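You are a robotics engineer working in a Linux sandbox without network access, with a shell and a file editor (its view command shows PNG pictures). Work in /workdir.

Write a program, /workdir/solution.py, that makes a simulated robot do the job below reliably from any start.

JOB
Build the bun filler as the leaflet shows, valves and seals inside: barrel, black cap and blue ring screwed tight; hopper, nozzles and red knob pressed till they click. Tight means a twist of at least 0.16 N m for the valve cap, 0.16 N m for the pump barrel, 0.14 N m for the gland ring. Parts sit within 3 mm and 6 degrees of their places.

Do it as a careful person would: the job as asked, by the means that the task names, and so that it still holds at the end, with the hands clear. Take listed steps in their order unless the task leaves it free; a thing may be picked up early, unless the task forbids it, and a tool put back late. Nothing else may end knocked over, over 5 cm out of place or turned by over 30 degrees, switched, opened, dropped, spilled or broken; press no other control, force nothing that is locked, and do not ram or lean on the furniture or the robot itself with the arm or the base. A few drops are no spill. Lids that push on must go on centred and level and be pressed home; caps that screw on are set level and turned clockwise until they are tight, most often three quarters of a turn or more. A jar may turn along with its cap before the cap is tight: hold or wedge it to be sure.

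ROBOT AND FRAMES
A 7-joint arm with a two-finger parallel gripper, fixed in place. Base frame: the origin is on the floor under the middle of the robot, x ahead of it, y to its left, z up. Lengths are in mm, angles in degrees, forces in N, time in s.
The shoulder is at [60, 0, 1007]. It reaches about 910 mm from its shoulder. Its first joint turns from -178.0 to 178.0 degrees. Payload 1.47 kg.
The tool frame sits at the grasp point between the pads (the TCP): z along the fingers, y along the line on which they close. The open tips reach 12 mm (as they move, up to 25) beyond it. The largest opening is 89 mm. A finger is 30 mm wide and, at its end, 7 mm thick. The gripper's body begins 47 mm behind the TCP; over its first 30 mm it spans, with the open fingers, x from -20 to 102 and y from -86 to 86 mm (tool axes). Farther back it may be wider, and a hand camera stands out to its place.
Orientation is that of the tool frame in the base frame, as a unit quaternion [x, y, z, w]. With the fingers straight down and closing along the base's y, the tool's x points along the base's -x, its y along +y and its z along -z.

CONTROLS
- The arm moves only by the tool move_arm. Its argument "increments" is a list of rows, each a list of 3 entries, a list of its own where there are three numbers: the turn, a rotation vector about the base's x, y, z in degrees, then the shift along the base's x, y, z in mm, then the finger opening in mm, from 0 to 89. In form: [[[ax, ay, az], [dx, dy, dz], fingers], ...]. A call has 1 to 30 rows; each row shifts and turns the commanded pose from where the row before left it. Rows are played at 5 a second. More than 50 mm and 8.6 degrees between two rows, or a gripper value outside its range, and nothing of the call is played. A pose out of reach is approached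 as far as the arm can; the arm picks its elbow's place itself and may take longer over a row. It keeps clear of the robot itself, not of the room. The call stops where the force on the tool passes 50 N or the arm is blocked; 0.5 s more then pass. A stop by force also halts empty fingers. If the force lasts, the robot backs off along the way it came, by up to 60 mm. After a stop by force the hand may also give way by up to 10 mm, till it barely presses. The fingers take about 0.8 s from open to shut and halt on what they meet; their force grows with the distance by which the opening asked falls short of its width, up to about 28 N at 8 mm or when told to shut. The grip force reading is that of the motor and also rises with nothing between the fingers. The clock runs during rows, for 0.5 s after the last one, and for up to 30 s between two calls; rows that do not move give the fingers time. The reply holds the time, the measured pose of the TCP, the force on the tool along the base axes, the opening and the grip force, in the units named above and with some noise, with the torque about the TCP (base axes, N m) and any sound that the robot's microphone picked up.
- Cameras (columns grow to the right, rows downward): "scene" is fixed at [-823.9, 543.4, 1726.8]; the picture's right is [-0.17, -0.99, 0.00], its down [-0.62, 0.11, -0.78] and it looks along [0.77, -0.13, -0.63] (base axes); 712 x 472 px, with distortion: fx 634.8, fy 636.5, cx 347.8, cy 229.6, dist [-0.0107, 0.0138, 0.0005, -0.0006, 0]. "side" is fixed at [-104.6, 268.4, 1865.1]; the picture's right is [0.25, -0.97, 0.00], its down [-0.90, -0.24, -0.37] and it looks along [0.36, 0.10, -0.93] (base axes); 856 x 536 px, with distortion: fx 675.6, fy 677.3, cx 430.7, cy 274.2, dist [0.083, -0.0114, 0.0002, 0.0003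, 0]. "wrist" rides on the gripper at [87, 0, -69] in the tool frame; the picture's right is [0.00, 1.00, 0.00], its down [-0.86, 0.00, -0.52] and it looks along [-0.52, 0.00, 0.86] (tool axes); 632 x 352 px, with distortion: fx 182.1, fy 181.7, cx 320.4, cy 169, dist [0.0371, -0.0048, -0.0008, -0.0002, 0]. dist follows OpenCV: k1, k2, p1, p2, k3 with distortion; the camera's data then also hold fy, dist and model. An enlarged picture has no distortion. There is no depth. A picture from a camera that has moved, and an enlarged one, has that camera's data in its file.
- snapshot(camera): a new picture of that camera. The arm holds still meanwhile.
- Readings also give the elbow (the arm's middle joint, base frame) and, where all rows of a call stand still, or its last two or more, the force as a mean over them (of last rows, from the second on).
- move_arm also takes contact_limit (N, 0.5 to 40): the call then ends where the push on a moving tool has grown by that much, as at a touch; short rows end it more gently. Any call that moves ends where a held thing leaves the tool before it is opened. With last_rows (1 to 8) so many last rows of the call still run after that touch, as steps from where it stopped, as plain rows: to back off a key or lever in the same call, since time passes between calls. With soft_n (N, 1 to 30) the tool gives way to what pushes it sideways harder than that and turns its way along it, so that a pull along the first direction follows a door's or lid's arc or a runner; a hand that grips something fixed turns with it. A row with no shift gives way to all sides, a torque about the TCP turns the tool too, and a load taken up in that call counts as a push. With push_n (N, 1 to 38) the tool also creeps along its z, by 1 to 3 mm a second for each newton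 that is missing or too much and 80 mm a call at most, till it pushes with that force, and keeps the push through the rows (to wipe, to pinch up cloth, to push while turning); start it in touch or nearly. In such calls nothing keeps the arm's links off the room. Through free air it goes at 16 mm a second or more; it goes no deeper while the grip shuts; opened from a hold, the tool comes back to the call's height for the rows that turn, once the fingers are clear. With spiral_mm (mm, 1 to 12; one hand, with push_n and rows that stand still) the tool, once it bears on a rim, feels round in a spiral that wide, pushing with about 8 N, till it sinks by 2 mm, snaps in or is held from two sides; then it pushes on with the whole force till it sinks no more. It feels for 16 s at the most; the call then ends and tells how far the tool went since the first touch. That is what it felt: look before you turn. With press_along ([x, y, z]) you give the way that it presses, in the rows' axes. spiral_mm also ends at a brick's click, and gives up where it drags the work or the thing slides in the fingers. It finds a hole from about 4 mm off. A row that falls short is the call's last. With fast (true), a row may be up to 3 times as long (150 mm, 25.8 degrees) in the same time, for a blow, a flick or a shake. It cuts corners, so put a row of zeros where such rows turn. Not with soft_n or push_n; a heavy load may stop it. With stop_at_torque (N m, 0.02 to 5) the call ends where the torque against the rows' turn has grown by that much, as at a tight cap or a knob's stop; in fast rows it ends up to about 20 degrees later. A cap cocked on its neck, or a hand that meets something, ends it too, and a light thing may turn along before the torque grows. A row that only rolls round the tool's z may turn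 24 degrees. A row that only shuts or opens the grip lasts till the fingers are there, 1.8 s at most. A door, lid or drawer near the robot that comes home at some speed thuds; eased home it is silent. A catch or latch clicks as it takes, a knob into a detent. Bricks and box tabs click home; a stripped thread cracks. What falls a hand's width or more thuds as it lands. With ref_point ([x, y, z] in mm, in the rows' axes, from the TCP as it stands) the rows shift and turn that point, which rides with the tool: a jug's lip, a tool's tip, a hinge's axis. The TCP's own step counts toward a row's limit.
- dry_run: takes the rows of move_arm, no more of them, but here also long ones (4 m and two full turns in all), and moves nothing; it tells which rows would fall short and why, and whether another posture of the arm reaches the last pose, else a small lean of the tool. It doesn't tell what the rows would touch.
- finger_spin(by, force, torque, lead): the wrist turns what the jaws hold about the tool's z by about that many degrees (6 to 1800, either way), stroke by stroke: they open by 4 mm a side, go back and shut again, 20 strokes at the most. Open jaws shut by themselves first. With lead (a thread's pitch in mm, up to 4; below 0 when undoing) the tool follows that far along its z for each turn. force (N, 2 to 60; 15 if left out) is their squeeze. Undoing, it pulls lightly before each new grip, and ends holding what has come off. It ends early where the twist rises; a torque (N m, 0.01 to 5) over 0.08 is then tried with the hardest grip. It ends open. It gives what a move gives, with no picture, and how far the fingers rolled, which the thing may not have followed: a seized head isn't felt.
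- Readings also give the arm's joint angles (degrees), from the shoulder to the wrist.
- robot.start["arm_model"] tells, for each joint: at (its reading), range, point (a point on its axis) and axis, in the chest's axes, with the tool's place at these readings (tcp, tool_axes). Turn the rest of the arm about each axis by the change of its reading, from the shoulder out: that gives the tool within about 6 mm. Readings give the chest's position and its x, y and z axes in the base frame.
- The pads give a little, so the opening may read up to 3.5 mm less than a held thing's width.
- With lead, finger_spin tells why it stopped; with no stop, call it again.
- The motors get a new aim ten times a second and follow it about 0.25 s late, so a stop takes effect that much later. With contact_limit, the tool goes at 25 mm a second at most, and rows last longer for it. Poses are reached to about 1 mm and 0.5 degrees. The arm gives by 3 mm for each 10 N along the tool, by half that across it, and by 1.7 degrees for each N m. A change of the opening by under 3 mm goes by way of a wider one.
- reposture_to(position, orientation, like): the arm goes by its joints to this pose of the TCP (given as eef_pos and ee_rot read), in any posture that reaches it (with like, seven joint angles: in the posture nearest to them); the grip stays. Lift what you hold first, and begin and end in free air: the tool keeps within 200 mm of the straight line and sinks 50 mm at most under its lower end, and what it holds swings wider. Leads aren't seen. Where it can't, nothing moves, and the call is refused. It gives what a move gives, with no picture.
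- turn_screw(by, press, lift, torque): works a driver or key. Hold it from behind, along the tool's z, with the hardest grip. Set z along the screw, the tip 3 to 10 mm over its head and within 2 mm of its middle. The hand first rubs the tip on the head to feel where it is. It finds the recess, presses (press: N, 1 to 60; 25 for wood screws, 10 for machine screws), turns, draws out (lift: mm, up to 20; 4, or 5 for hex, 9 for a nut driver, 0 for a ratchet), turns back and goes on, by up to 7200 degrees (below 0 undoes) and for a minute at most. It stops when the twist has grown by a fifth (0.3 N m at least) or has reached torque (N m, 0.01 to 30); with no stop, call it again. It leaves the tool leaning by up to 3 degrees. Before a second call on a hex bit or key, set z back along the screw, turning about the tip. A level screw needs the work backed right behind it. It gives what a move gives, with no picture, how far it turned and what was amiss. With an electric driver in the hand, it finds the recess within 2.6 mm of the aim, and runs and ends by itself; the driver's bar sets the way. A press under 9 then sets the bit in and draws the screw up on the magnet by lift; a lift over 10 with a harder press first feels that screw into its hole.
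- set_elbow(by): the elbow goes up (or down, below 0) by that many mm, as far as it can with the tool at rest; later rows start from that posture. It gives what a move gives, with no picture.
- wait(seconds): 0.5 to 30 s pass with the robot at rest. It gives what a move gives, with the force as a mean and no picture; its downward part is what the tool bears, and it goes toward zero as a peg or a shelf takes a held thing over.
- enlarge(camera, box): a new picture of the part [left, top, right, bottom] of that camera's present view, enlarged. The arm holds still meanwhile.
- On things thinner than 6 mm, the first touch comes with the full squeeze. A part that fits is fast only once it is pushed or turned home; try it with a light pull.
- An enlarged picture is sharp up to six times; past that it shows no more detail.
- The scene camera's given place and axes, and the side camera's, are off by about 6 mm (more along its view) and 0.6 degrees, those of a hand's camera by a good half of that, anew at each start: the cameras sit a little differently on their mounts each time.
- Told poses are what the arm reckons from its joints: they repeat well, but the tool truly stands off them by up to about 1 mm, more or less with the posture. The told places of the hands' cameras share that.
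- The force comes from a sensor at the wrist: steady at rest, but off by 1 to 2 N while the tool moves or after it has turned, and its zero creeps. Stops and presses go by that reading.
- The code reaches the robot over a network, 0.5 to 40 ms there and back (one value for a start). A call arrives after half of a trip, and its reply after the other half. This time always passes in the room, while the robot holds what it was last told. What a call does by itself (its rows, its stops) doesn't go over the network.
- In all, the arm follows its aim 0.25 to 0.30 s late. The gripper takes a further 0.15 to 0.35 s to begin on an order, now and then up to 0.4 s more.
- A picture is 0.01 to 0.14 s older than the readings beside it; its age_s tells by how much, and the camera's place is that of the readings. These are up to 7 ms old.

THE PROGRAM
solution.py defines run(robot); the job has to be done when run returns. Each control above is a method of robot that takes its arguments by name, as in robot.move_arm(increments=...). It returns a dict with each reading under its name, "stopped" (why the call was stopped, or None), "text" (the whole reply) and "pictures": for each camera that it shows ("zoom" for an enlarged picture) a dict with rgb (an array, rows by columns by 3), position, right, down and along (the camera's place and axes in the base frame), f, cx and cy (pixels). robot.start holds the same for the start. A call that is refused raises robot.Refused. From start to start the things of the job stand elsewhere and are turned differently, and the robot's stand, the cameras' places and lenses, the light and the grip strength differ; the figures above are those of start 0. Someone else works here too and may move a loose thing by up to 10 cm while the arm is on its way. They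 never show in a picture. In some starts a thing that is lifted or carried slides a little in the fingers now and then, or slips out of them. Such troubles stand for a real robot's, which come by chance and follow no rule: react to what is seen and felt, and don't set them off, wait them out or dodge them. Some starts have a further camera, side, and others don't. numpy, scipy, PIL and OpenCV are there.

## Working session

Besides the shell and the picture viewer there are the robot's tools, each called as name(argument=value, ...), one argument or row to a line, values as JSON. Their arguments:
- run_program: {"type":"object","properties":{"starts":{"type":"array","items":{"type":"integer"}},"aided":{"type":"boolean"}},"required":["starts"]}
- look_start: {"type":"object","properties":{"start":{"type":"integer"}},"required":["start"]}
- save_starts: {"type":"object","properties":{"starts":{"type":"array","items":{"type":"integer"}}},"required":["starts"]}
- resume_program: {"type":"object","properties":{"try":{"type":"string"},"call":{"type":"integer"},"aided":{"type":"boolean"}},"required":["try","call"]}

Start 0 reads:
time_s: 0.0
eef_pos: [453.3, -22.1, 1008.9]
ee_rot: [0.0, 1.0, 0.0, 0.0]
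contact_force: [0.0, 0.0, 0.0]
ft_torque: [0.0, 0.0, 0.0]
gripper_width: 88.7
gripper_force: 0.1
joint angles: [78.7, -46.4, -61.3, 123.5, -39.6, 84.8, -148.6]
elbow: [67.0, -200.0, 1227.0]
chest position: [-0.1, 0.1, 1006.8]
chest axes: [[1.0, -0.0002, 0.0], [0.0002, 1.0, 0.0], [0.0, 0.0, 1.0]]
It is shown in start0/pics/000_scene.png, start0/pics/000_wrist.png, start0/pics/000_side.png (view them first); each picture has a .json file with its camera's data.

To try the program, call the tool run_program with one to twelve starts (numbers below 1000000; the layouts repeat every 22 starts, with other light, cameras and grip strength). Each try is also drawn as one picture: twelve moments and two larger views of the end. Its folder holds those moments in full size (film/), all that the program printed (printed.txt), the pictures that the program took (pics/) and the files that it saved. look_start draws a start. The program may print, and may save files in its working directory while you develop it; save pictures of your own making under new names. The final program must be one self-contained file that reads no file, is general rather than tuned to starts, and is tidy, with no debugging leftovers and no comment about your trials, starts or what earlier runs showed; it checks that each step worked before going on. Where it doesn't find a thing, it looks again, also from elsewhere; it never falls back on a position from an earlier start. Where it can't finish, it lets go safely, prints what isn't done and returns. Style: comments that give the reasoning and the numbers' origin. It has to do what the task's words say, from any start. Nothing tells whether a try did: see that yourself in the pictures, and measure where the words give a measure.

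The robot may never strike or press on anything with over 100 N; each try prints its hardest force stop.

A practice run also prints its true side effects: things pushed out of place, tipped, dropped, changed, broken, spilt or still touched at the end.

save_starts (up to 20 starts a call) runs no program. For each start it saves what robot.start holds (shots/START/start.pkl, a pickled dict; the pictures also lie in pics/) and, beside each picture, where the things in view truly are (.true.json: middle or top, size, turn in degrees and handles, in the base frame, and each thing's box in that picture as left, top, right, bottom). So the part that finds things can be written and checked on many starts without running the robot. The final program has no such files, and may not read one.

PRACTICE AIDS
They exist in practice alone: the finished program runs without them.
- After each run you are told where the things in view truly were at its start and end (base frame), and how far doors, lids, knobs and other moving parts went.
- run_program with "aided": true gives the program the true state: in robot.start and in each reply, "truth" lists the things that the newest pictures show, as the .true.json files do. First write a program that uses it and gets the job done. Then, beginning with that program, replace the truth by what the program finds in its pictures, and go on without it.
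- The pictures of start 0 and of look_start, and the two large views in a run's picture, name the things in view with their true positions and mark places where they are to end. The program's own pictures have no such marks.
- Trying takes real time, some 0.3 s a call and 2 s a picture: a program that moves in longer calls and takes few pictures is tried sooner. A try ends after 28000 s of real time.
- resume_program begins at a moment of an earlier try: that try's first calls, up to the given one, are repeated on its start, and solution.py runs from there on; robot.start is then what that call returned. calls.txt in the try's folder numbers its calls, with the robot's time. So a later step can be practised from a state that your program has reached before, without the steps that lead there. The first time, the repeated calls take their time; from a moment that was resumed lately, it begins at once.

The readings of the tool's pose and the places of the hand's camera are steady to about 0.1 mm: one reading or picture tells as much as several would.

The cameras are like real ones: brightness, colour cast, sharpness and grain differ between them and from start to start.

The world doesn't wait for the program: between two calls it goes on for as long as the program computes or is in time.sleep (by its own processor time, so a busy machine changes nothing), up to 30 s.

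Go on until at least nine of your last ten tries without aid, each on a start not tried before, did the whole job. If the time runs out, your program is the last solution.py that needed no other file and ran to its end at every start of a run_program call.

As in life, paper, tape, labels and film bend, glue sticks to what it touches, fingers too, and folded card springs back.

```bash
cd /workdir; ls -laR . | head -50; cat start0/pics/*.json; nproc; free -g
```

```text
.:
total 16
drwxr-xr-x  4 agent agent 4096 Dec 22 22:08 .
drwxr-xr-x 22 root  root  4096 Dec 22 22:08 ..
drwxr-xr-x  2 agent agent 4096 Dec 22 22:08 pics
drwxr-xr-x  3 agent agent 4096 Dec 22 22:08 start0

./pics:
total 8
drwxr-xr-x 2 agent agent 4096 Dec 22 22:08 .
drwxr-xr-x 4 agent agent 4096 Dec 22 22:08 ..

./start0:
total 12
drwxr-xr-x 3 agent agent 4096 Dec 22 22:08 .
drwxr-xr-x 4 agent agent 4096 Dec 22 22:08 ..
drwxr-xr-x 2 agent agent 4096 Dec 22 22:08 pics

./start0/pics:
total 1368
drwxr-xr-x 2 agent agent   4096 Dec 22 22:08 .
drwxr-xr-x 3 agent agent   4096 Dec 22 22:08 ..
-rw-r--r-- 1 agent agent    276 Jan  1  1970 000_scene.json
-rw-r--r-- 1 agent agent 439269 Jan  1  1970 000_scene.png
-rw-r--r-- 1 agent agent    274 Jan  1  1970 000_side.json
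-rw-r--r-- 1 agent agent 646604 Jan  1  1970 000_side.png
-rw-r--r-- 1 agent agent    274 Jan  1  1970 000_wrist.json
-rw-r--r-- 1 agent agent 290792 Jan  1  1970 000_wrist.png
{"position": [-823.9, 543.4, 1726.8], "right": [-0.1684, -0.9857, 0.0], "down": [-0.6196, 0.1059, -0.7778], "along": [0.7667, -0.131, -0.6286], "f": 634.8, "cx": 347.8, "cy": 229.6, "fy": 636.5, "dist": [-0.0107, 0.0138, 0.0005, -0.0006, 0], "model": "radial", "age_s": 0.037}{"position": [-104.6, 268.4, 1865.1], "right": [0.2542, -0.9671, 0.0], "down": [-0.8969, -0.2358, -0.3741], "along": [0.3618, 0.0951, -0.9274], "f": 675.6, "cx": 430.7, "cy": 274.2, "fy": 677.3, "dist": [0.083, -0.0114, 0.0002, 0.0003, 0], "model": "radial", "age_s": 0.028}{"position": [367.4, -21.4, 1078.9], "right": [-0.0006, 1.0, 0.0011], "down": [0.8562, -0.0001, 0.5167], "along": [0.5167, 0.0013, -0.8562], "f": 182.1, "cx": 320.4, "cy": 169.0, "fy": 181.7, "dist": [0.0371, -0.0048, -0.0008, -0.0002, 0], "model": "radial", "age_s": 0.029}2
               total        used        free      shared  buff/cache   available
Mem:               3           0           3           0           0           3
Swap:              0           0           0
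```

View /workdir/start0/pics/000_scene.png

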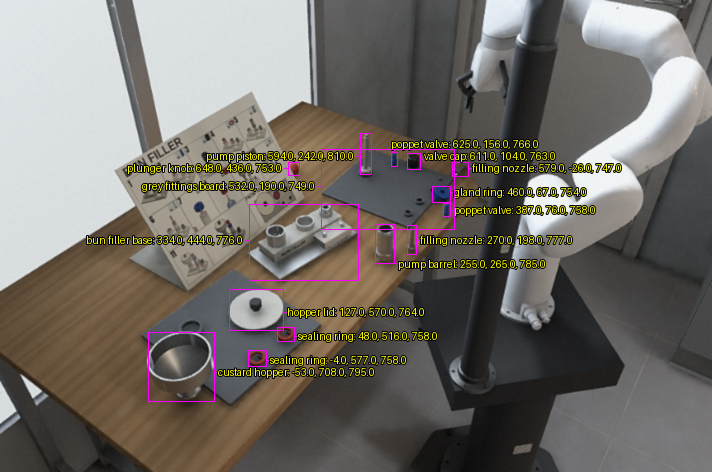

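View /workdir/start0/pics/000_wrist.png

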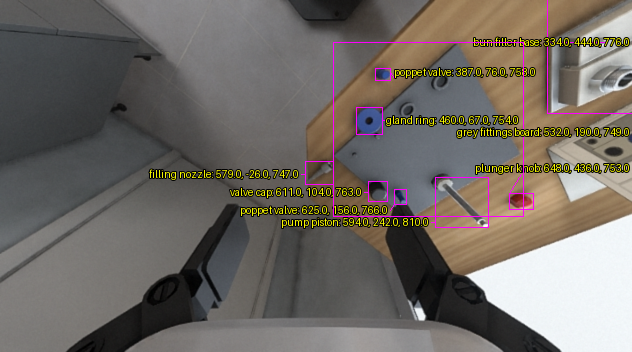

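View /workdir/start0/pics/000_side.png

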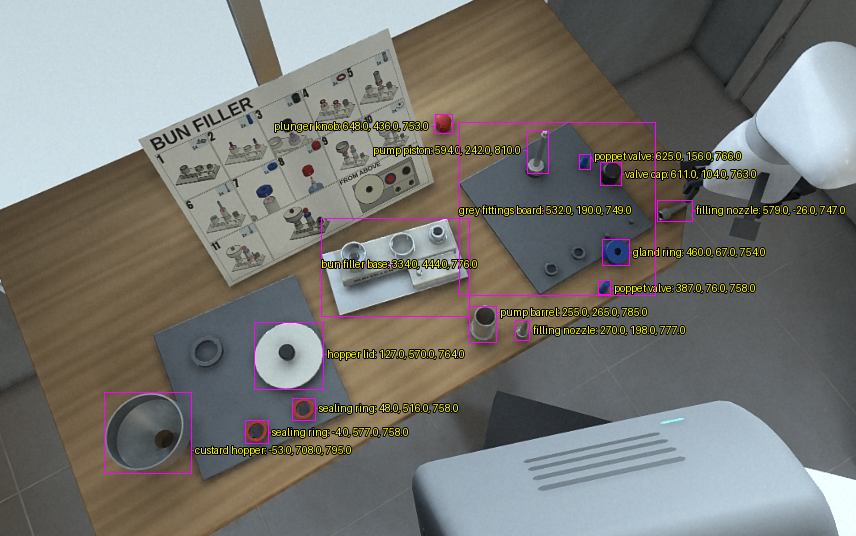

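save_starts(
  starts=[0,1,2,3,4,5,6,7,8,9,10,11,12,13,14,15,16,17,18,19],
)

```text
shots/0: start.pkl, pics/000_scene.true.json, pics/000_wrist.true.json, pics/000_side.true.json
shots/1: start.pkl, pics/000_scene.true.json, pics/000_wrist.true.json, pics/000_side.true.json
shots/2: start.pkl, pics/000_scene.true.json, pics/000_wrist.true.json, pics/000_side.true.json
shots/3: start.pkl, pics/000_scene.true.json, pics/000_wrist.true.json, pics/000_side.true.json
shots/4: start.pkl, pics/000_scene.true.json, pics/000_wrist.true.json, pics/000_side.true.json
shots/5: start.pkl, pics/000_scene.true.json, pics/000_wrist.true.json, pics/000_side.true.json
shots/6: start.pkl, pics/000_scene.true.json, pics/000_wrist.true.json, pics/000_side.true.json
shots/7: start.pkl, pics/000_scene.true.json, pics/000_wrist.true.json, pics/000_side.true.json
shots/8: start.pkl, pics/000_scene.true.json, pics/000_wrist.true.json, pics/000_side.true.json
shots/9: start.pkl, pics/000_scene.true.json, pics/000_wrist.true.json, pics/000_side.true.json
shots/10: start.pkl, pics/000_scene.true.json, pics/000_wrist.true.json, pics/000_side.true.json
shots/11: start.pkl, pics/000_scene.true.json, pics/000_wrist.true.json, pics/000_side.true.json
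shots/12: start.pkl, pics/000_scene.true.json, pics/000_wrist.true.json, pics/000_side.true.json
shots/13: start.pkl, pics/000_scene.true.json, pics/000_wrist.true.json, pics/000_side.true.json
shots/14: start.pkl, pics/000_scene.true.json, pics/000_wrist.true.json, pics/000_side.true.json
shots/15: start.pkl, pics/000_scene.true.json, pics/000_wrist.true.json, pics/000_side.true.json
shots/16: start.pkl, pics/000_scene.true.json, pics/000_wrist.true.json, pics/000_side.true.json
shots/17: start.pkl, pics/000_scene.true.json, pics/000_wrist.true.json, pics/000_side.true.json
shots/18: start.pkl, pics/000_scene.true.json, pics/000_wrist.true.json, pics/000_side.true.json
shots/19: start.pkl, pics/000_scene.true.json, pics/000_wrist.true.json, pics/000_side.true.json
```

```bash
cd /workdir; cat > solution.py <<'E'
from PIL import Image
def run(robot):
    print({k:(v if k!='pictures' else list(v)) for k,v in robot.start.items()})
    for i,b in enumerate([[130,20,440,295],[135,100,280,200],[230,60,340,160],[310,25,420,130],[170,170,290,290],[250,130,360,250],[330,100,440,220],[315,205,475,320]]):
        r=robot.enlarge(camera='side',box=b)
        z=r['pictures']['zoom']
        print(r['text'], {k:v for k,v in z.items() if k!='rgb'}, z['rgb'].shape)
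        Image.fromarray(z['rgb']).save(f'z{i}.png')
E
```

```text
(no output)
```

run_program(
  starts=[0],
  aided=true,
)

```text
start 0: the program ran to its end; ended at 2 s after 8 calls; force stops 0; side effects: none; picture: runs/002_start0/film.png
truly, at the start (base frame, mm): bun filler base middle [334.0, 444.0, 776.0], turned -57.0 degrees; poppet valve middle [625.0, 156.0, 766.0], turned 89.0 degrees; sealing ring middle [-4.0, 577.0, 758.0], turned -49.0 degrees; poppet valve middle [387.0, 76.0, 758.0], turned -146.0 degrees; sealing ring middle [48.0, 516.0, 758.0], turned -49.0 degrees; pump piston middle [594.0, 242.0, 810.0], turned -43.0 degrees; hopper lid middle [127.0, 570.0, 764.0], turned -49.0 degrees; filling nozzle middle [579.0, -26.0, 747.0], turned 26.0 degrees; filling nozzle middle [270.0, 198.0, 777.0], turned -51.0 degrees; valve cap middle [611.0, 104.0, 763.0], turned 12.0 degrees; pump barrel middle [255.0, 265.0, 785.0], turned -64.0 degrees; gland ring middle [460.0, 67.0, 754.0], turned 33.0 degrees; plunger knob middle [648.0, 436.0, 753.0], turned 159.0 degrees; custard hopper middle [-53.0, 708.0, 795.0], turned 56.0 degrees; grey fittings board middle [532.0, 190.0, 749.0], turned -43.0 degrees
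truly, at the end (base frame, mm): bun filler base middle [334.0, 444.0, 776.0], turned -57.0 degrees; poppet valve middle [625.0, 156.0, 766.0], turned 89.0 degrees; sealing ring middle [-4.0, 577.0, 758.0], turned -49.0 degrees; poppet valve middle [387.0, 76.0, 758.0], turned -146.0 degrees; sealing ring middle [48.0, 516.0, 758.0], turned -49.0 degrees; pump piston middle [594.0, 242.0, 810.0], turned -43.0 degrees; hopper lid middle [127.0, 570.0, 764.0], turned -49.0 degrees; filling nozzle middle [579.0, -26.0, 747.0], turned 26.0 degrees; filling nozzle middle [270.0, 198.0, 777.0], turned -51.0 degrees; valve cap middle [611.0, 104.0, 763.0], turned 12.0 degrees; pump barrel middle [255.0, 265.0, 785.0], turned -64.0 degrees; gland ring middle [460.0, 67.0, 754.0], turned 33.0 degrees; plunger knob middle [648.0, 436.0, 753.0], turned 159.0 degrees; custard hopper middle [-53.0, 708.0, 795.0], turned 56.0 degrees; grey fittings board middle [532.0, 190.0, 749.0], turned -43.0 degrees
e, False, False], 'tcp': [453.2, -22.0, 2.0], 'tool_axes': [[-1.0, -0.0006, 0.0003], [-0.0006, 1.0, 0.0003], [-0.0003, 0.0003, -1.0]]}}
1.98 times; it has an f, cx and cy of its own {'position': array([-104.6,  268.4, 1865.1]), 'right': array([ 0.2542, -0.9671,  0.    ]), 'down': array([-0.8969, -0.2358, -0.3741]), 'along': array([ 0.3618,  0.0951, -0.9274]), 'f': 1335.0, 'cx': 711.4, 'cy': 495.5, 'age_s': 0.021} (537, 856, 3)
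5.41 times; it has an f, cx and cy of its own {'position': array([-104.6,  268.4, 1865.1]), 'right': array([ 0.2542, -0.9671,  0.    ]), 'down': array([-0.8969, -0.2358, -0.3741]), 'along': array([ 0.3618,  0.0951, -0.9274]), 'f': 3652.1, 'cx': 1618.6, 'cy': 930.7, 'age_s': 0.043} (537, 856, 3)
5.43 times; it has an f, cx and cy of its own {'position': array([-104.6,  268.4, 1865.1]), 'right': array([ 0.2542, -0.9671,  0.    ]), 'down': array([-0.8969, -0.2358, -0.3741]), 'along': array([ 0.3618,  0.0951, -0.9274]), 'f': 3669.9, 'cx': 1212.4, 'cy': 1149.9, 'age_s': 0.042} (537, 856, 3)
5.21 times; it has an f, cx and cy of its own {'position': array([-104.6,  268.4, 1865.1]), 'right': array([ 0.2542, -0.9671,  0.    ]), 'down': array([-0.8969, -0.2358, -0.3741]), 'along': array([ 0.3618,  0.0951, -0.9274]), 'f': 3520.3, 'cx': 768.0, 'cy': 1281.4, 'age_s': 0.041} (537, 856, 3)
4.51 times; it has an f, cx and cy of its own {'position': array([-104.6,  268.4, 1865.1]), 'right': array([ 0.2542, -0.9671,  0.    ]), 'down': array([-0.8969, -0.2358, -0.3741]), 'along': array([ 0.3618,  0.0951, -0.9274]), 'f': 3045.0, 'cx': 1324.1, 'cy': 465.9, 'age_s': 0.04} (537, 856, 3)
4.50 times; it has an f, cx and cy of its own {'position': array([-104.6,  268.4, 1865.1]), 'right': array([ 0.2542, -0.9671,  0.    ]), 'down': array([-0.8969, -0.2358, -0.3741]), 'along': array([ 0.3618,  0.0951, -0.9274]), 'f': 3040.9, 'cx': 990.7, 'cy': 644.5, 'age_s': 0.039} (537, 856, 3)
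4.51 times; it has an f, cx and cy of its own {'position': array([-104.6,  268.4, 1865.1]), 'right': array([ 0.2542, -0.9671,  0.    ]), 'down': array([-0.8969, -0.2358, -0.3741]), 'along': array([ 0.3618,  0.0951, -0.9274]), 'f': 3049.2, 'cx': 633.7, 'cy': 780.0, 'age_s': 0.041} (537, 856, 3)
4.68 times; it has an f, cx and cy of its own {'position': array([-104.6,  268.4, 1865.1]), 'right': array([ 0.2542, -0.9671,  0.    ]), 'down': array([-0.8969, -0.2358, -0.3741]), 'along': array([ 0.3618,  0.0951, -0.9274]), 'f': 3163.0, 'cx': 594.5, 'cy': 322.8, 'age_s': 0.043} (537, 856, 3)
```

```bash
cd /workdir; ls -R runs/002_start0 | head -60; head -c 7000 runs/002_start0/printed.txt; ls shots/*/pics/*side.png | wc -l
```

```text
runs/002_start0:
calls.txt
film
film.png
pics
printed.txt
solution.py
z0.png
z1.png
z2.png
z3.png
z4.png
z5.png
z6.png
z7.png

runs/002_start0/film:
00_0s.png
01_0s.png
02_0s.png
03_0s.png
04_0s.png
05_0s.png
06_2s.png
07_2s.png
08_2s.png
09_2s.png
10_2s.png
11_2s.png

runs/002_start0/pics:
000_scene.json
000_scene.png
000_side.json
000_side.png
000_wrist.json
000_wrist.png
001_zoom.json
001_zoom.png
002_zoom.json
002_zoom.png
003_zoom.json
003_zoom.png
004_zoom.json
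004_zoom.png
005_zoom.json
005_zoom.png
006_zoom.json
006_zoom.png
007_zoom.json
007_zoom.png
008_zoom.json
008_zoom.png
{'stopped': None, 'text': 'time_s: 0.0\neef_pos: [453.3, -22.1, 1008.9]\nee_rot: [0.0, 1.0, 0.0, 0.0]\ncontact_force: [0.0, 0.0, 0.0]\nft_torque: [0.0, 0.0, 0.0]\ngripper_width: 88.7\ngripper_force: 0.1\njoint angles: [78.7, -46.4, -61.3, 123.5, -39.6, 84.8, -148.6]\nelbow: [67.0, -200.0, 1227.0]\nchest position: [-0.1, 0.1, 1006.8]\nchest axes: [[1.0, -0.0002, 0.0], [0.0002, 1.0, 0.0], [0.0, 0.0, 1.0]]', 'time_s': 0.0, 'eef_pos': [453.3, -22.1, 1008.9], 'ee_rot': [0.0, 1.0, 0.0, 0.0], 'contact_force': [0.0, 0.0, 0.0], 'ft_torque': [0.0, 0.0, 0.0], 'gripper_width': 88.7, 'gripper_force': 0.1, 'joint angles': [78.7, -46.4, -61.3, 123.5, -39.6, 84.8, -148.6], 'elbow': [67.0, -200.0, 1227.0], 'chest position': [-0.1, 0.1, 1006.8], 'chest axes': [[1.0, -0.0002, 0.0], [0.0002, 1.0, 0.0], [0.0, 0.0, 1.0]], 'truth': [{'name': 'bun filler base', 'centre': [334.0, 444.0, 776.0], 'size': [240.0, 122.0, 72.0], 'yaw': -57.0, 'tilt': 0, 'foot_top_z': [740.0, 812.0]}, {'name': 'poppet valve', 'centre': [625.0, 156.0, 766.0], 'size': [15.0, 15.0, 36.0], 'yaw': 89.0, 'tilt': 0, 'foot_top_z': [748.0, 784.0]}, {'name': 'sealing ring', 'centre': [-4.0, 577.0, 758.0], 'size': [35.0, 35.0, 6.0], 'yaw': -49.0, 'tilt': 0, 'foot_top_z': [755.0, 761.0]}, {'name': 'poppet valve', 'centre': [387.0, 76.0, 758.0], 'size': [15.0, 15.0, 36.0], 'yaw': -146.0, 'tilt': 0, 'foot_top_z': [740.0, 776.0]}, {'name': 'sealing ring', 'centre': [48.0, 516.0, 758.0], 'size': [35.0, 35.0, 6.0], 'yaw': -49.0, 'tilt': 0, 'foot_top_z': [755.0, 761.0]}, {'name': 'pump piston', 'centre': [594.0, 242.0, 810.0], 'size': [29.0, 29.0, 125.0], 'yaw': -43.0, 'tilt': 0, 'foot_top_z': [748.0, 873.0]}, {'name':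 'hopper lid', 'centre': [127.0, 570.0, 764.0], 'size': [114.0, 114.0, 33.0], 'yaw': -49.0, 'tilt': 0, 'foot_top_z': [748.0, 781.0]}, {'name': 'filling nozzle', 'centre': [579.0, -26.0, 747.0], 'size': [20.0, 19.0, 74.0], 'yaw': 26.0, 'tilt': 97, 'foot_top_z': [730.0, 764.0]}, {'name': 'filling nozzle', 'centre': [270.0, 198.0, 777.0], 'size': [20.0, 19.0, 74.0], 'yaw': -51.0, 'tilt': 0, 'foot_top_z': [740.0, 814.0]}, {'name': 'valve cap', 'centre': [611.0, 104.0, 763.0], 'size': [33.0, 33.0, 30.0], 'yaw': 12.0, 'tilt': 0, 'foot_top_z': [748.0, 778.0]}, {'name': 'pump barrel', 'centre': [255.0, 265.0, 785.0], 'size': [43.0, 43.0, 90.0], 'yaw': -64.0, 'tilt': 0, 'foot_top_z': [740.0, 830.0]}, {'name': 'gland ring', 'centre': [460.0, 67.0, 754.0], 'size': [44.0, 44.0, 16.0], 'yaw': 33.0, 'tilt': 18, 'foot_top_z': [738.0, 770.0]}, {'name': 'plunger knob', 'centre': [648.0, 436.0, 753.0], 'size': [32.0, 32.0, 25.0], 'yaw': 159.0, 'tilt': 0, 'foot_top_z': [740.0, 765.0]}, {'name': 'custard hopper', 'centre': [-53.0, 708.0, 795.0], 'size': [112.0, 112.0, 110.0], 'yaw': 56.0, 'tilt': 0, 'foot_top_z': [740.0, 850.0]}, {'name': 'grey fittings board', 'centre': [532.0, 190.0, 749.0], 'size': [256.0, 266.0, 18.0], 'yaw': -43.0, 'tilt': 0, 'foot_top_z': [740.0, 758.0]}], 'pictures': ['scene', 'wrist', 'side'], 'arm_model': {'at': [78.7, -46.4, -61.31, 123.48, -39.61, 84.82, -148.63], 'range': [[-175.0, 175.0], [-116.0, 118.0], [-175.0, 175.0], [-3.0, 181.0], [-175.0, 175.0], [-95.0, 178.0], [-175.0, 175.0]], 'point': [[60.0, 0.0, 0.0], [60.0, 0.0, 0.0], [18.4, -208.1, 202.1], [67.0, -200.1, 220.3], [388.5, -61.7, 248.8], [388.5, -61.7, 248.8], [453.3, -22.0, 151.8]], 'axis': [[0.0, 0.0, 1.0], [-0.9806, 0.196, 0.0], [-0.142, -0.7101, 0.6896], [-0.3521, 0.6873, 0.6353], [0.85, 0.519,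 -0.0904], [-0.5211, 0.8535, 0.0004], [-0.0003, 0.0003, -1.0]], 'slides': [False, False, False, False, False, False, False], 'tcp': [453.2, -22.0, 2.0], 'tool_axes': [[-1.0, -0.0006, 0.0003], [-0.0006, 1.0, 0.0003], [-0.0003, 0.0003, -1.0]]}}
1.98 times; it has an f, cx and cy of its own {'position': array([-104.6,  268.4, 1865.1]), 'right': array([ 0.2542, -0.9671,  0.    ]), 'down': array([-0.8969, -0.2358, -0.3741]), 'along': array([ 0.3618,  0.0951, -0.9274]), 'f': 1335.0, 'cx': 711.4, 'cy': 495.5, 'age_s': 0.021} (537, 856, 3)
5.41 times; it has an f, cx and cy of its own {'position': array([-104.6,  268.4, 1865.1]), 'right': array([ 0.2542, -0.9671,  0.    ]), 'down': array([-0.8969, -0.2358, -0.3741]), 'along': array([ 0.3618,  0.0951, -0.9274]), 'f': 3652.1, 'cx': 1618.6, 'cy': 930.7, 'age_s': 0.043} (537, 856, 3)
5.43 times; it has an f, cx and cy of its own {'position': array([-104.6,  268.4, 1865.1]), 'right': array([ 0.2542, -0.9671,  0.    ]), 'down': array([-0.8969, -0.2358, -0.3741]), 'along': array([ 0.3618,  0.0951, -0.9274]), 'f': 3669.9, 'cx': 1212.4, 'cy': 1149.9, 'age_s': 0.042} (537, 856, 3)
5.21 times; it has an f, cx and cy of its own {'position': array([-104.6,  268.4, 1865.1]), 'right': array([ 0.2542, -0.9671,  0.    ]), 'down': array([-0.8969, -0.2358, -0.3741]), 'along': array([ 0.3618,  0.0951, -0.9274]), 'f': 3520.3, 'cx': 768.0, 'cy': 1281.4, 'age_s': 0.041} (537, 856, 3)
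4.51 times; it has an f, cx and cy of its own {'position': array([-104.6,  268.4, 1865.1]), 'right': array([ 0.2542, -0.9671,  0.    ]), 'down': array([-0.8969, -0.2358, -0.3741]), 'along': array([ 0.3618,  0.0951, -0.9274]), 'f': 3045.0, 'cx': 1324.1, 'cy': 465.9, 'age_s': 0.04} (537, 856, 3)
4.50 times; it has an f, cx and cy of its own {'position': array([-104.6,  268.4, 1865.1]), 'right': array([ 0.2542, -0.9671,  0.    ]), 'down': array([-0.8969, -0.2358, -0.3741]), 'along': array([ 0.3618,  0.0951, -0.9274]), 'f': 3040.9, 'cx': 990.7, 'cy': 644.5, 'age_s': 0.039} (537, 856, 3)
4.51 times; it has an f, cx and cy of its own {'position': array([-104.6,  268.4, 1865.1]), 'right': array([ 0.2542, -0.9671,  0.    ]), 'down': array([-0.8969, -0.2358, -0.3741]), 'along': array([ 0.3618,  0.0951, -0.9274]), 'f': 3049.2, 'cx': 633.7, 'cy': 780.0, 'age_s': 0.041} (537, 856, 3)
4.68 times; it has an f, cx and cy of its own {'position': array([-104.6,  268.4, 1865.1]), 'right': array([ 0.2542, -0.9671,  0.    ]), 'down': array([-0.8969, -0.2358, -0.3741]), 'along': array([ 0.3618,  0.0951, -0.9274]), 'f': 3163.0, 'cx': 594.5, 'cy': 322.8, 'age_s': 0.043} (537, 856, 3)
20
```

View /workdir/runs/002_start0/z0.png

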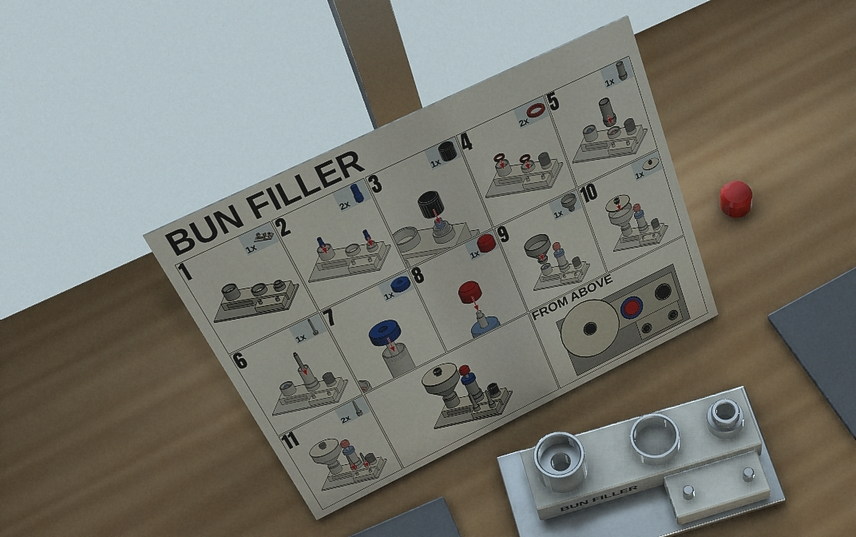

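View /workdir/runs/002_start0/z1.png

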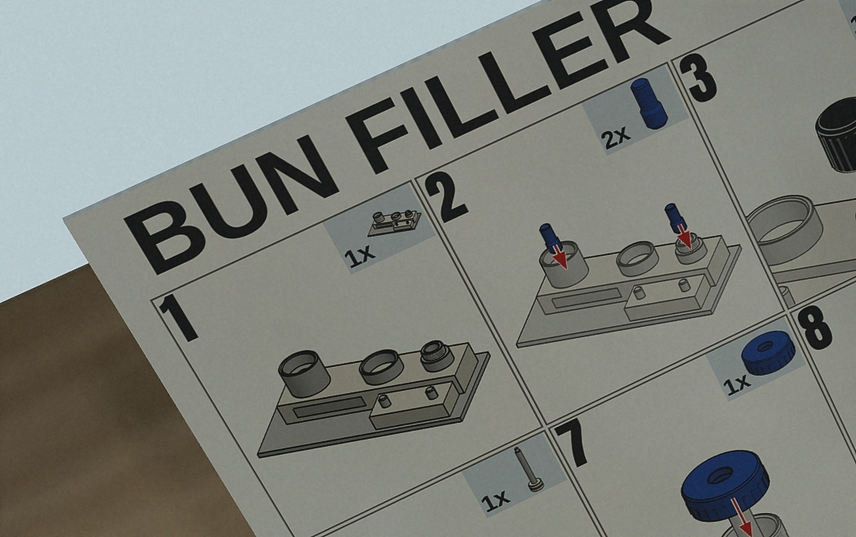

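View /workdir/runs/002_start0/z7.png

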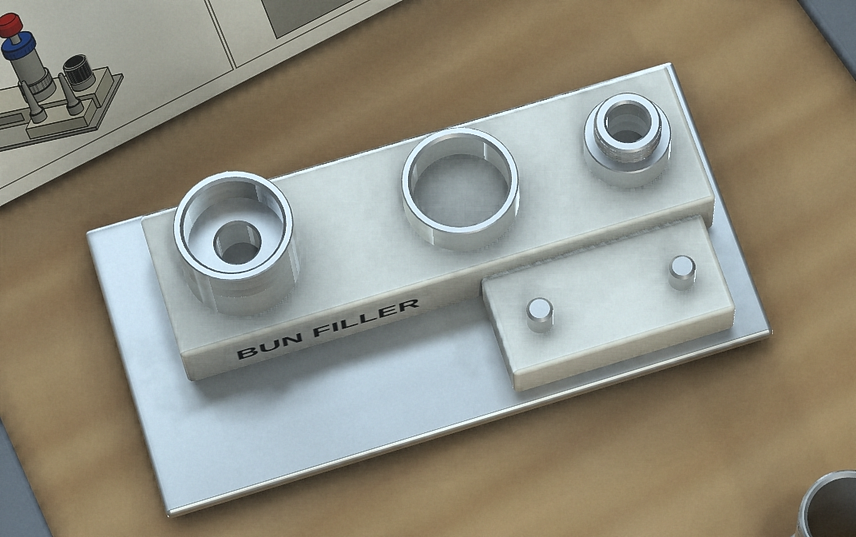

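View /workdir/runs/002_start0/z3.png

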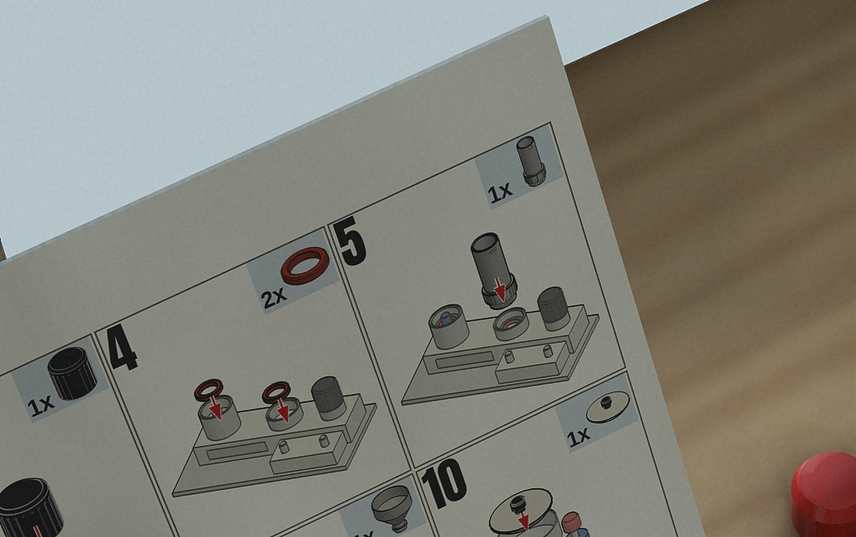

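View /workdir/runs/002_start0/z5.png

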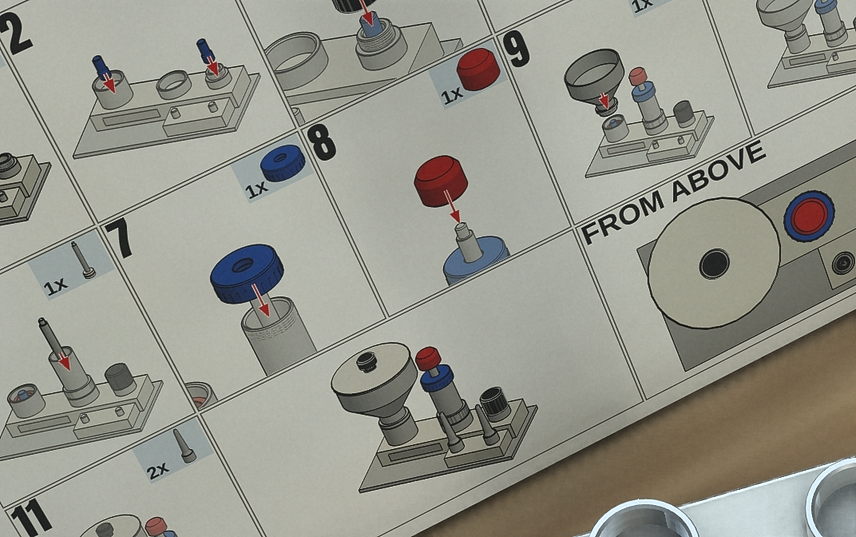

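```bash
cd /workdir; cat > lay.py <<'E'
import pickle,json,glob,numpy as np,sys
for s in range(20):
    d=pickle.load(open(f'shots/{s}/start.pkl','rb'))
    T={}
    for f in glob.glob(f'shots/{s}/pics/*.true.json'):
        j=json.load(open(f))
        if s==0 and 'scene' in f: print(str(j)[:600])
        for t in (j if isinstance(j,list) else j['things']):
            T[(t['name'],tuple(t['centre']))]=t
    print(s,list(d['pictures']),d['eef_pos'],len(T),[ (t['name'],t['tilt']) for t in T.values() if t['tilt']>1], [(t['centre'],t['yaw'],t['size']) for t in T.values() if 'base' in t['name']])
E
python3 lay.py
```

```text
{'time_s': 0.0, 'things': [{'name': 'bun filler base', 'centre': [334.0, 444.0, 776.0], 'size': [240.0, 122.0, 72.0], 'yaw': -57.0, 'tilt': 0, 'foot_top_z': [740.0, 812.0], 'box': [249, 204, 358, 280]}, {'name': 'poppet valve', 'centre': [625.0, 156.0, 766.0], 'size': [15.0, 15.0, 36.0], 'yaw': 89.0, 'tilt': 0, 'foot_top_z': [748.0, 784.0], 'box': [391, 152, 397, 166]}, {'name': 'sealing ring', 'centre': [-4.0, 577.0, 758.0], 'size': [35.0, 35.0, 6.0], 'yaw': -49.0, 'tilt': 0, 'foot_top_z': [755.0, 761.0], 'box': [248, 350, 266, 366]}, {'name': 'poppet valve', 'centre': [387.0, 76.0, 758.0], '
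0 ['scene', 'wrist', 'side'] [453.3, -22.1, 1008.9] 15 [('filling nozzle', 97), ('gland ring', 18)] [([334.0, 444.0, 776.0], -57.0, [240.0, 122.0, 72.0])]
1 ['scene', 'wrist', 'side'] [433.5, 192.1, 1042.5] 15 [] [([378.0, 426.0, 776.0], 121.0, [240.0, 122.0, 72.0])]
2 ['scene', 'wrist', 'side'] [371.6, 122.0, 1090.5] 15 [] [([312.0, 417.0, 776.0], 48.0, [240.0, 122.0, 72.0])]
3 ['scene', 'wrist', 'side'] [349.8, 145.5, 1034.5] 15 [('valve cap', 17)] [([433.0, 569.0, 776.0], -63.0, [240.0, 122.0, 72.0])]
4 ['scene', 'wrist', 'side'] [389.8, -36.3, 1094.6] 14 [] [([438.0, 506.0, 776.0], -40.0, [240.0, 122.0, 72.0])]
5 ['scene', 'wrist', 'side'] [369.0, 131.5, 1075.3] 15 [('hopper lid', 9)] [([411.0, 477.0, 776.0], 11.0, [240.0, 122.0, 72.0])]
6 ['scene', 'wrist', 'side'] [289.8, 333.2, 1034.3] 15 [('valve cap', 90), ('custard hopper', 63)] [([490.0, 376.0, 776.0], 53.0, [240.0, 122.0, 72.0])]
7 ['scene', 'wrist', 'side'] [413.9, 206.5, 1064.8] 16 [] [([517.0, 254.0, 776.0], 111.0, [240.0, 122.0, 72.0])]
8 ['scene', 'wrist', 'side'] [381.6, 373.7, 1095.1] 16 [('gland ring', 19)] [([394.0, 309.0, 776.0], -139.0, [240.0, 122.0, 72.0])]
9 ['scene', 'wrist', 'side'] [394.1, 36.4, 1044.7] 15 [('hopper lid', 6), ('gland ring', 13)] [([405.0, 397.0, 776.0], -45.0, [240.0, 122.0, 72.0])]
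10 ['scene', 'wrist', 'side'] [381.9, 332.0, 1005.6] 16 [('poppet valve', 94)] [([349.0, 464.0, 776.0], 144.0, [240.0, 122.0, 72.0])]
11 ['scene', 'wrist', 'side'] [382.9, -82.2, 1072.7] 14 [('pump barrel', 93)] [([440.0, 356.0, 776.0], -52.0, [240.0, 122.0, 72.0])]
12 ['scene', 'wrist', 'side'] [406.8, 345.9, 1043.3] 16 [('pump barrel', 93), ('plunger knob', 26), ('custard hopper', 63)] [([381.0, 385.0, 776.0], 140.0, [240.0, 122.0, 72.0])]
13 ['scene', 'wrist', 'side'] [390.3, -29.7, 1048.2] 14 [('filling nozzle', 98)] [([408.0, 446.0, 776.0], 53.0, [240.0, 122.0, 72.0])]
14 ['scene', 'wrist', 'side'] [416.9, 200.2, 1020.6] 15 [('gland ring', 17)] [([407.0, 562.0, 776.0], 121.0, [240.0, 122.0, 72.0])]
15 ['scene', 'wrist', 'side'] [103.1, 403.7, 1087.4] 15 [('filling nozzle', 96)] [([371.0, 434.0, 776.0], -54.0, [240.0, 122.0, 72.0])]
16 ['scene', 'wrist', 'side'] [422.0, 36.9, 1094.1] 14 [] [([336.0, 456.0, 776.0], -158.0, [240.0, 122.0, 72.0])]
17 ['scene', 'wrist', 'side'] [379.8, 263.9, 1071.2] 15 [] [([340.0, 509.0, 776.0], -45.0, [240.0, 122.0, 72.0])]
18 ['scene', 'wrist', 'side'] [184.2, 391.5, 1033.7] 15 [('plunger knob', 25)] [([456.0, 428.0, 776.0], -47.0, [240.0, 122.0, 72.0])]
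19 ['scene', 'wrist', 'side'] [430.2, 2.5, 1066.6] 15 [('gland ring', 21)] [([469.0, 395.0, 776.0], -48.0, [240.0, 122.0, 72.0])]
```

```bash
cd /workdir; cat > mont.py <<'E'
import pickle,numpy as np,cv2,sys
def mont(ims,cols,w,h,labels=None):
    rows=(len(ims)+cols-1)//cols
    M=np.zeros((rows*h,cols*w,3),np.uint8)
    for i,im in enumerate(ims):
        s=min(w/im.shape[1],h/im.shape[0])
        r=cv2.resize(im,None,fx=s,fy=s,interpolation=cv2.INTER_AREA if s<1 else cv2.INTER_CUBIC)[:h,:w].copy()
        if labels: cv2.putText(r,str(labels[i]),(3,14),0,0.5,(255,255,0),1)
        M[i//cols*h:i//cols*h+r.shape[0],i%cols*w:i%cols*w+r.shape[1]]=r
    return M
def save(p,im): cv2.imwrite(p,im[...,::-1])
if __name__=='__main__':
    D=[pickle.load(open(f'shots/{s}/start.pkl','rb')) for s in range(20)]
    for c in ['side','scene']:
        save(f'/tmp/{c}.jpg',mont([d['pictures'][c]['rgb'] for d in D],4,480,310,list(range(20))))
    for s,d in enumerate(D):
        print(s,[(c,p['rgb'].shape[:2],round(p['f']),np.round(p['position']).tolist()) for c,p in d['pictures'].items()], d['chest position'][2])
E
python3 mont.py; python3 -c "
import cv2,scipy,numpy,sys;print(cv2.__version__,scipy.__version__,numpy.__version__,sys.version)"; pip list 2>/dev/null | head -40; which gcc g++ cc
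```

```text
0 [('scene', (472, 712), 635, [-824.0, 543.0, 1727.0]), ('wrist', (352, 632), 182, [367.0, -21.0, 1079.0]), ('side', (536, 856), 676, [-105.0, 268.0, 1865.0])] 1006.8
1 [('scene', (472, 712), 546, [-357.0, 430.0, 1702.0]), ('wrist', (352, 632), 182, [348.0, 192.0, 1112.0]), ('side', (536, 856), 598, [655.0, 293.0, 1908.0])] 1007.2
2 [('scene', (472, 712), 591, [320.0, -546.0, 1410.0]), ('wrist', (352, 632), 182, [286.0, 122.0, 1160.0]), ('side', (536, 856), 469, [303.0, 27.0, 1882.0])] 1006.9
3 [('scene', (472, 712), 471, [-138.0, 750.0, 1552.0]), ('wrist', (352, 632), 182, [264.0, 146.0, 1104.0]), ('side', (536, 856), 545, [430.0, 129.0, 1770.0])] 1006.8
4 [('scene', (472, 712), 552, [-305.0, 885.0, 1445.0]), ('wrist', (352, 632), 182, [304.0, -37.0, 1164.0]), ('side', (536, 856), 717, [152.0, 137.0, 1861.0])] 1007.0
5 [('scene', (472, 712), 635, [-595.0, 527.0, 1860.0]), ('wrist', (352, 632), 182, [282.0, 131.0, 1145.0]), ('side', (536, 856), 436, [14.0, 448.0, 1850.0])] 1007.2
6 [('scene', (472, 712), 635, [508.0, -745.0, 1745.0]), ('wrist', (352, 632), 182, [204.0, 332.0, 1104.0]), ('side', (536, 856), 564, [309.0, 163.0, 1945.0])] 1006.9
7 [('scene', (472, 712), 635, [-59.0, 1352.0, 1595.0]), ('wrist', (352, 632), 182, [327.0, 207.0, 1135.0]), ('side', (536, 856), 618, [643.0, 342.0, 1876.0])] 1007.1
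8 [('scene', (472, 712), 491, [150.0, -448.0, 1503.0]), ('wrist', (352, 632), 182, [295.0, 373.0, 1165.0]), ('side', (536, 856), 528, [635.0, 437.0, 1869.0])] 1006.9
9 [('scene', (472, 712), 635, [-486.0, 532.0, 1879.0]), ('wrist', (352, 632), 182, [308.0, 36.0, 1115.0]), ('side', (536, 856), 692, [194.0, 196.0, 1865.0])] 1007.0
10 [('scene', (472, 712), 635, [-546.0, 733.0, 1837.0]), ('wrist', (352, 632), 182, [296.0, 333.0, 1075.0]), ('side', (536, 856), 717, [8.0, 191.0, 2165.0])] 1006.9
11 [('scene', (472, 712), 458, [-162.0, 566.0, 1654.0]), ('wrist', (352, 632), 182, [297.0, -83.0, 1142.0]), ('side', (536, 856), 717, [171.0, -64.0, 2174.0])] 1007.0
12 [('scene', (472, 712), 485, [-372.0, 791.0, 1581.0]), ('wrist', (352, 632), 182, [320.0, 346.0, 1113.0]), ('side', (536, 856), 717, [196.0, -15.0, 2259.0])] 1006.7
13 [('scene', (472, 712), 540, [-369.0, 448.0, 1616.0]), ('wrist', (352, 632), 182, [303.0, -30.0, 1118.0]), ('side', (536, 856), 717, [211.0, 295.0, 1890.0])] 1007.0
14 [('scene', (472, 712), 585, [-353.0, 579.0, 1562.0]), ('wrist', (352, 632), 182, [330.0, 201.0, 1090.0]), ('side', (536, 856), 692, [503.0, 540.0, 1876.0])] 1007.0
15 [('scene', (472, 712), 635, [667.0, -450.0, 1909.0]), ('wrist', (352, 632), 182, [16.0, 404.0, 1157.0]), ('side', (536, 856), 695, [700.0, 516.0, 1826.0])] 1006.9
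16 [('scene', (472, 712), 484, [787.0, -250.0, 1566.0]), ('wrist', (352, 632), 182, [334.0, 36.0, 1164.0]), ('side', (536, 856), 692, [37.0, 260.0, 1918.0])] 1006.9
17 [('scene', (472, 712), 635, [-744.0, 791.0, 1706.0]), ('wrist', (352, 632), 182, [293.0, 265.0, 1141.0]), ('side', (536, 856), 429, [390.0, 400.0, 1902.0])] 1006.9
18 [('scene', (472, 712), 446, [614.0, -145.0, 1690.0]), ('wrist', (352, 632), 182, [97.0, 390.0, 1103.0]), ('side', (536, 856), 585, [136.0, 293.0, 1856.0])] 1007.0
19 [('scene', (472, 712), 537, [-319.0, 609.0, 1529.0]), ('wrist', (352, 632), 182, [343.0, 2.0, 1136.0]), ('side', (536, 856), 626, [121.0, 353.0, 1878.0])] 1007.2
4.12.0 1.16.1 2.3.5 3.13.15 (main, Aug  5 2026, 12:25:43) [GCC 15.3.0]which: no gcc in (/usr/local/sbin:/usr/local/bin:/usr/sbin:/usr/bin:/sbin:/bin)
which: no g++ in (/usr/local/sbin:/usr/local/bin:/usr/sbin:/usr/bin:/sbin:/bin)
which: no cc in (/usr/local/sbin:/usr/local/bin:/usr/sbin:/usr/bin:/sbin:/bin)
```

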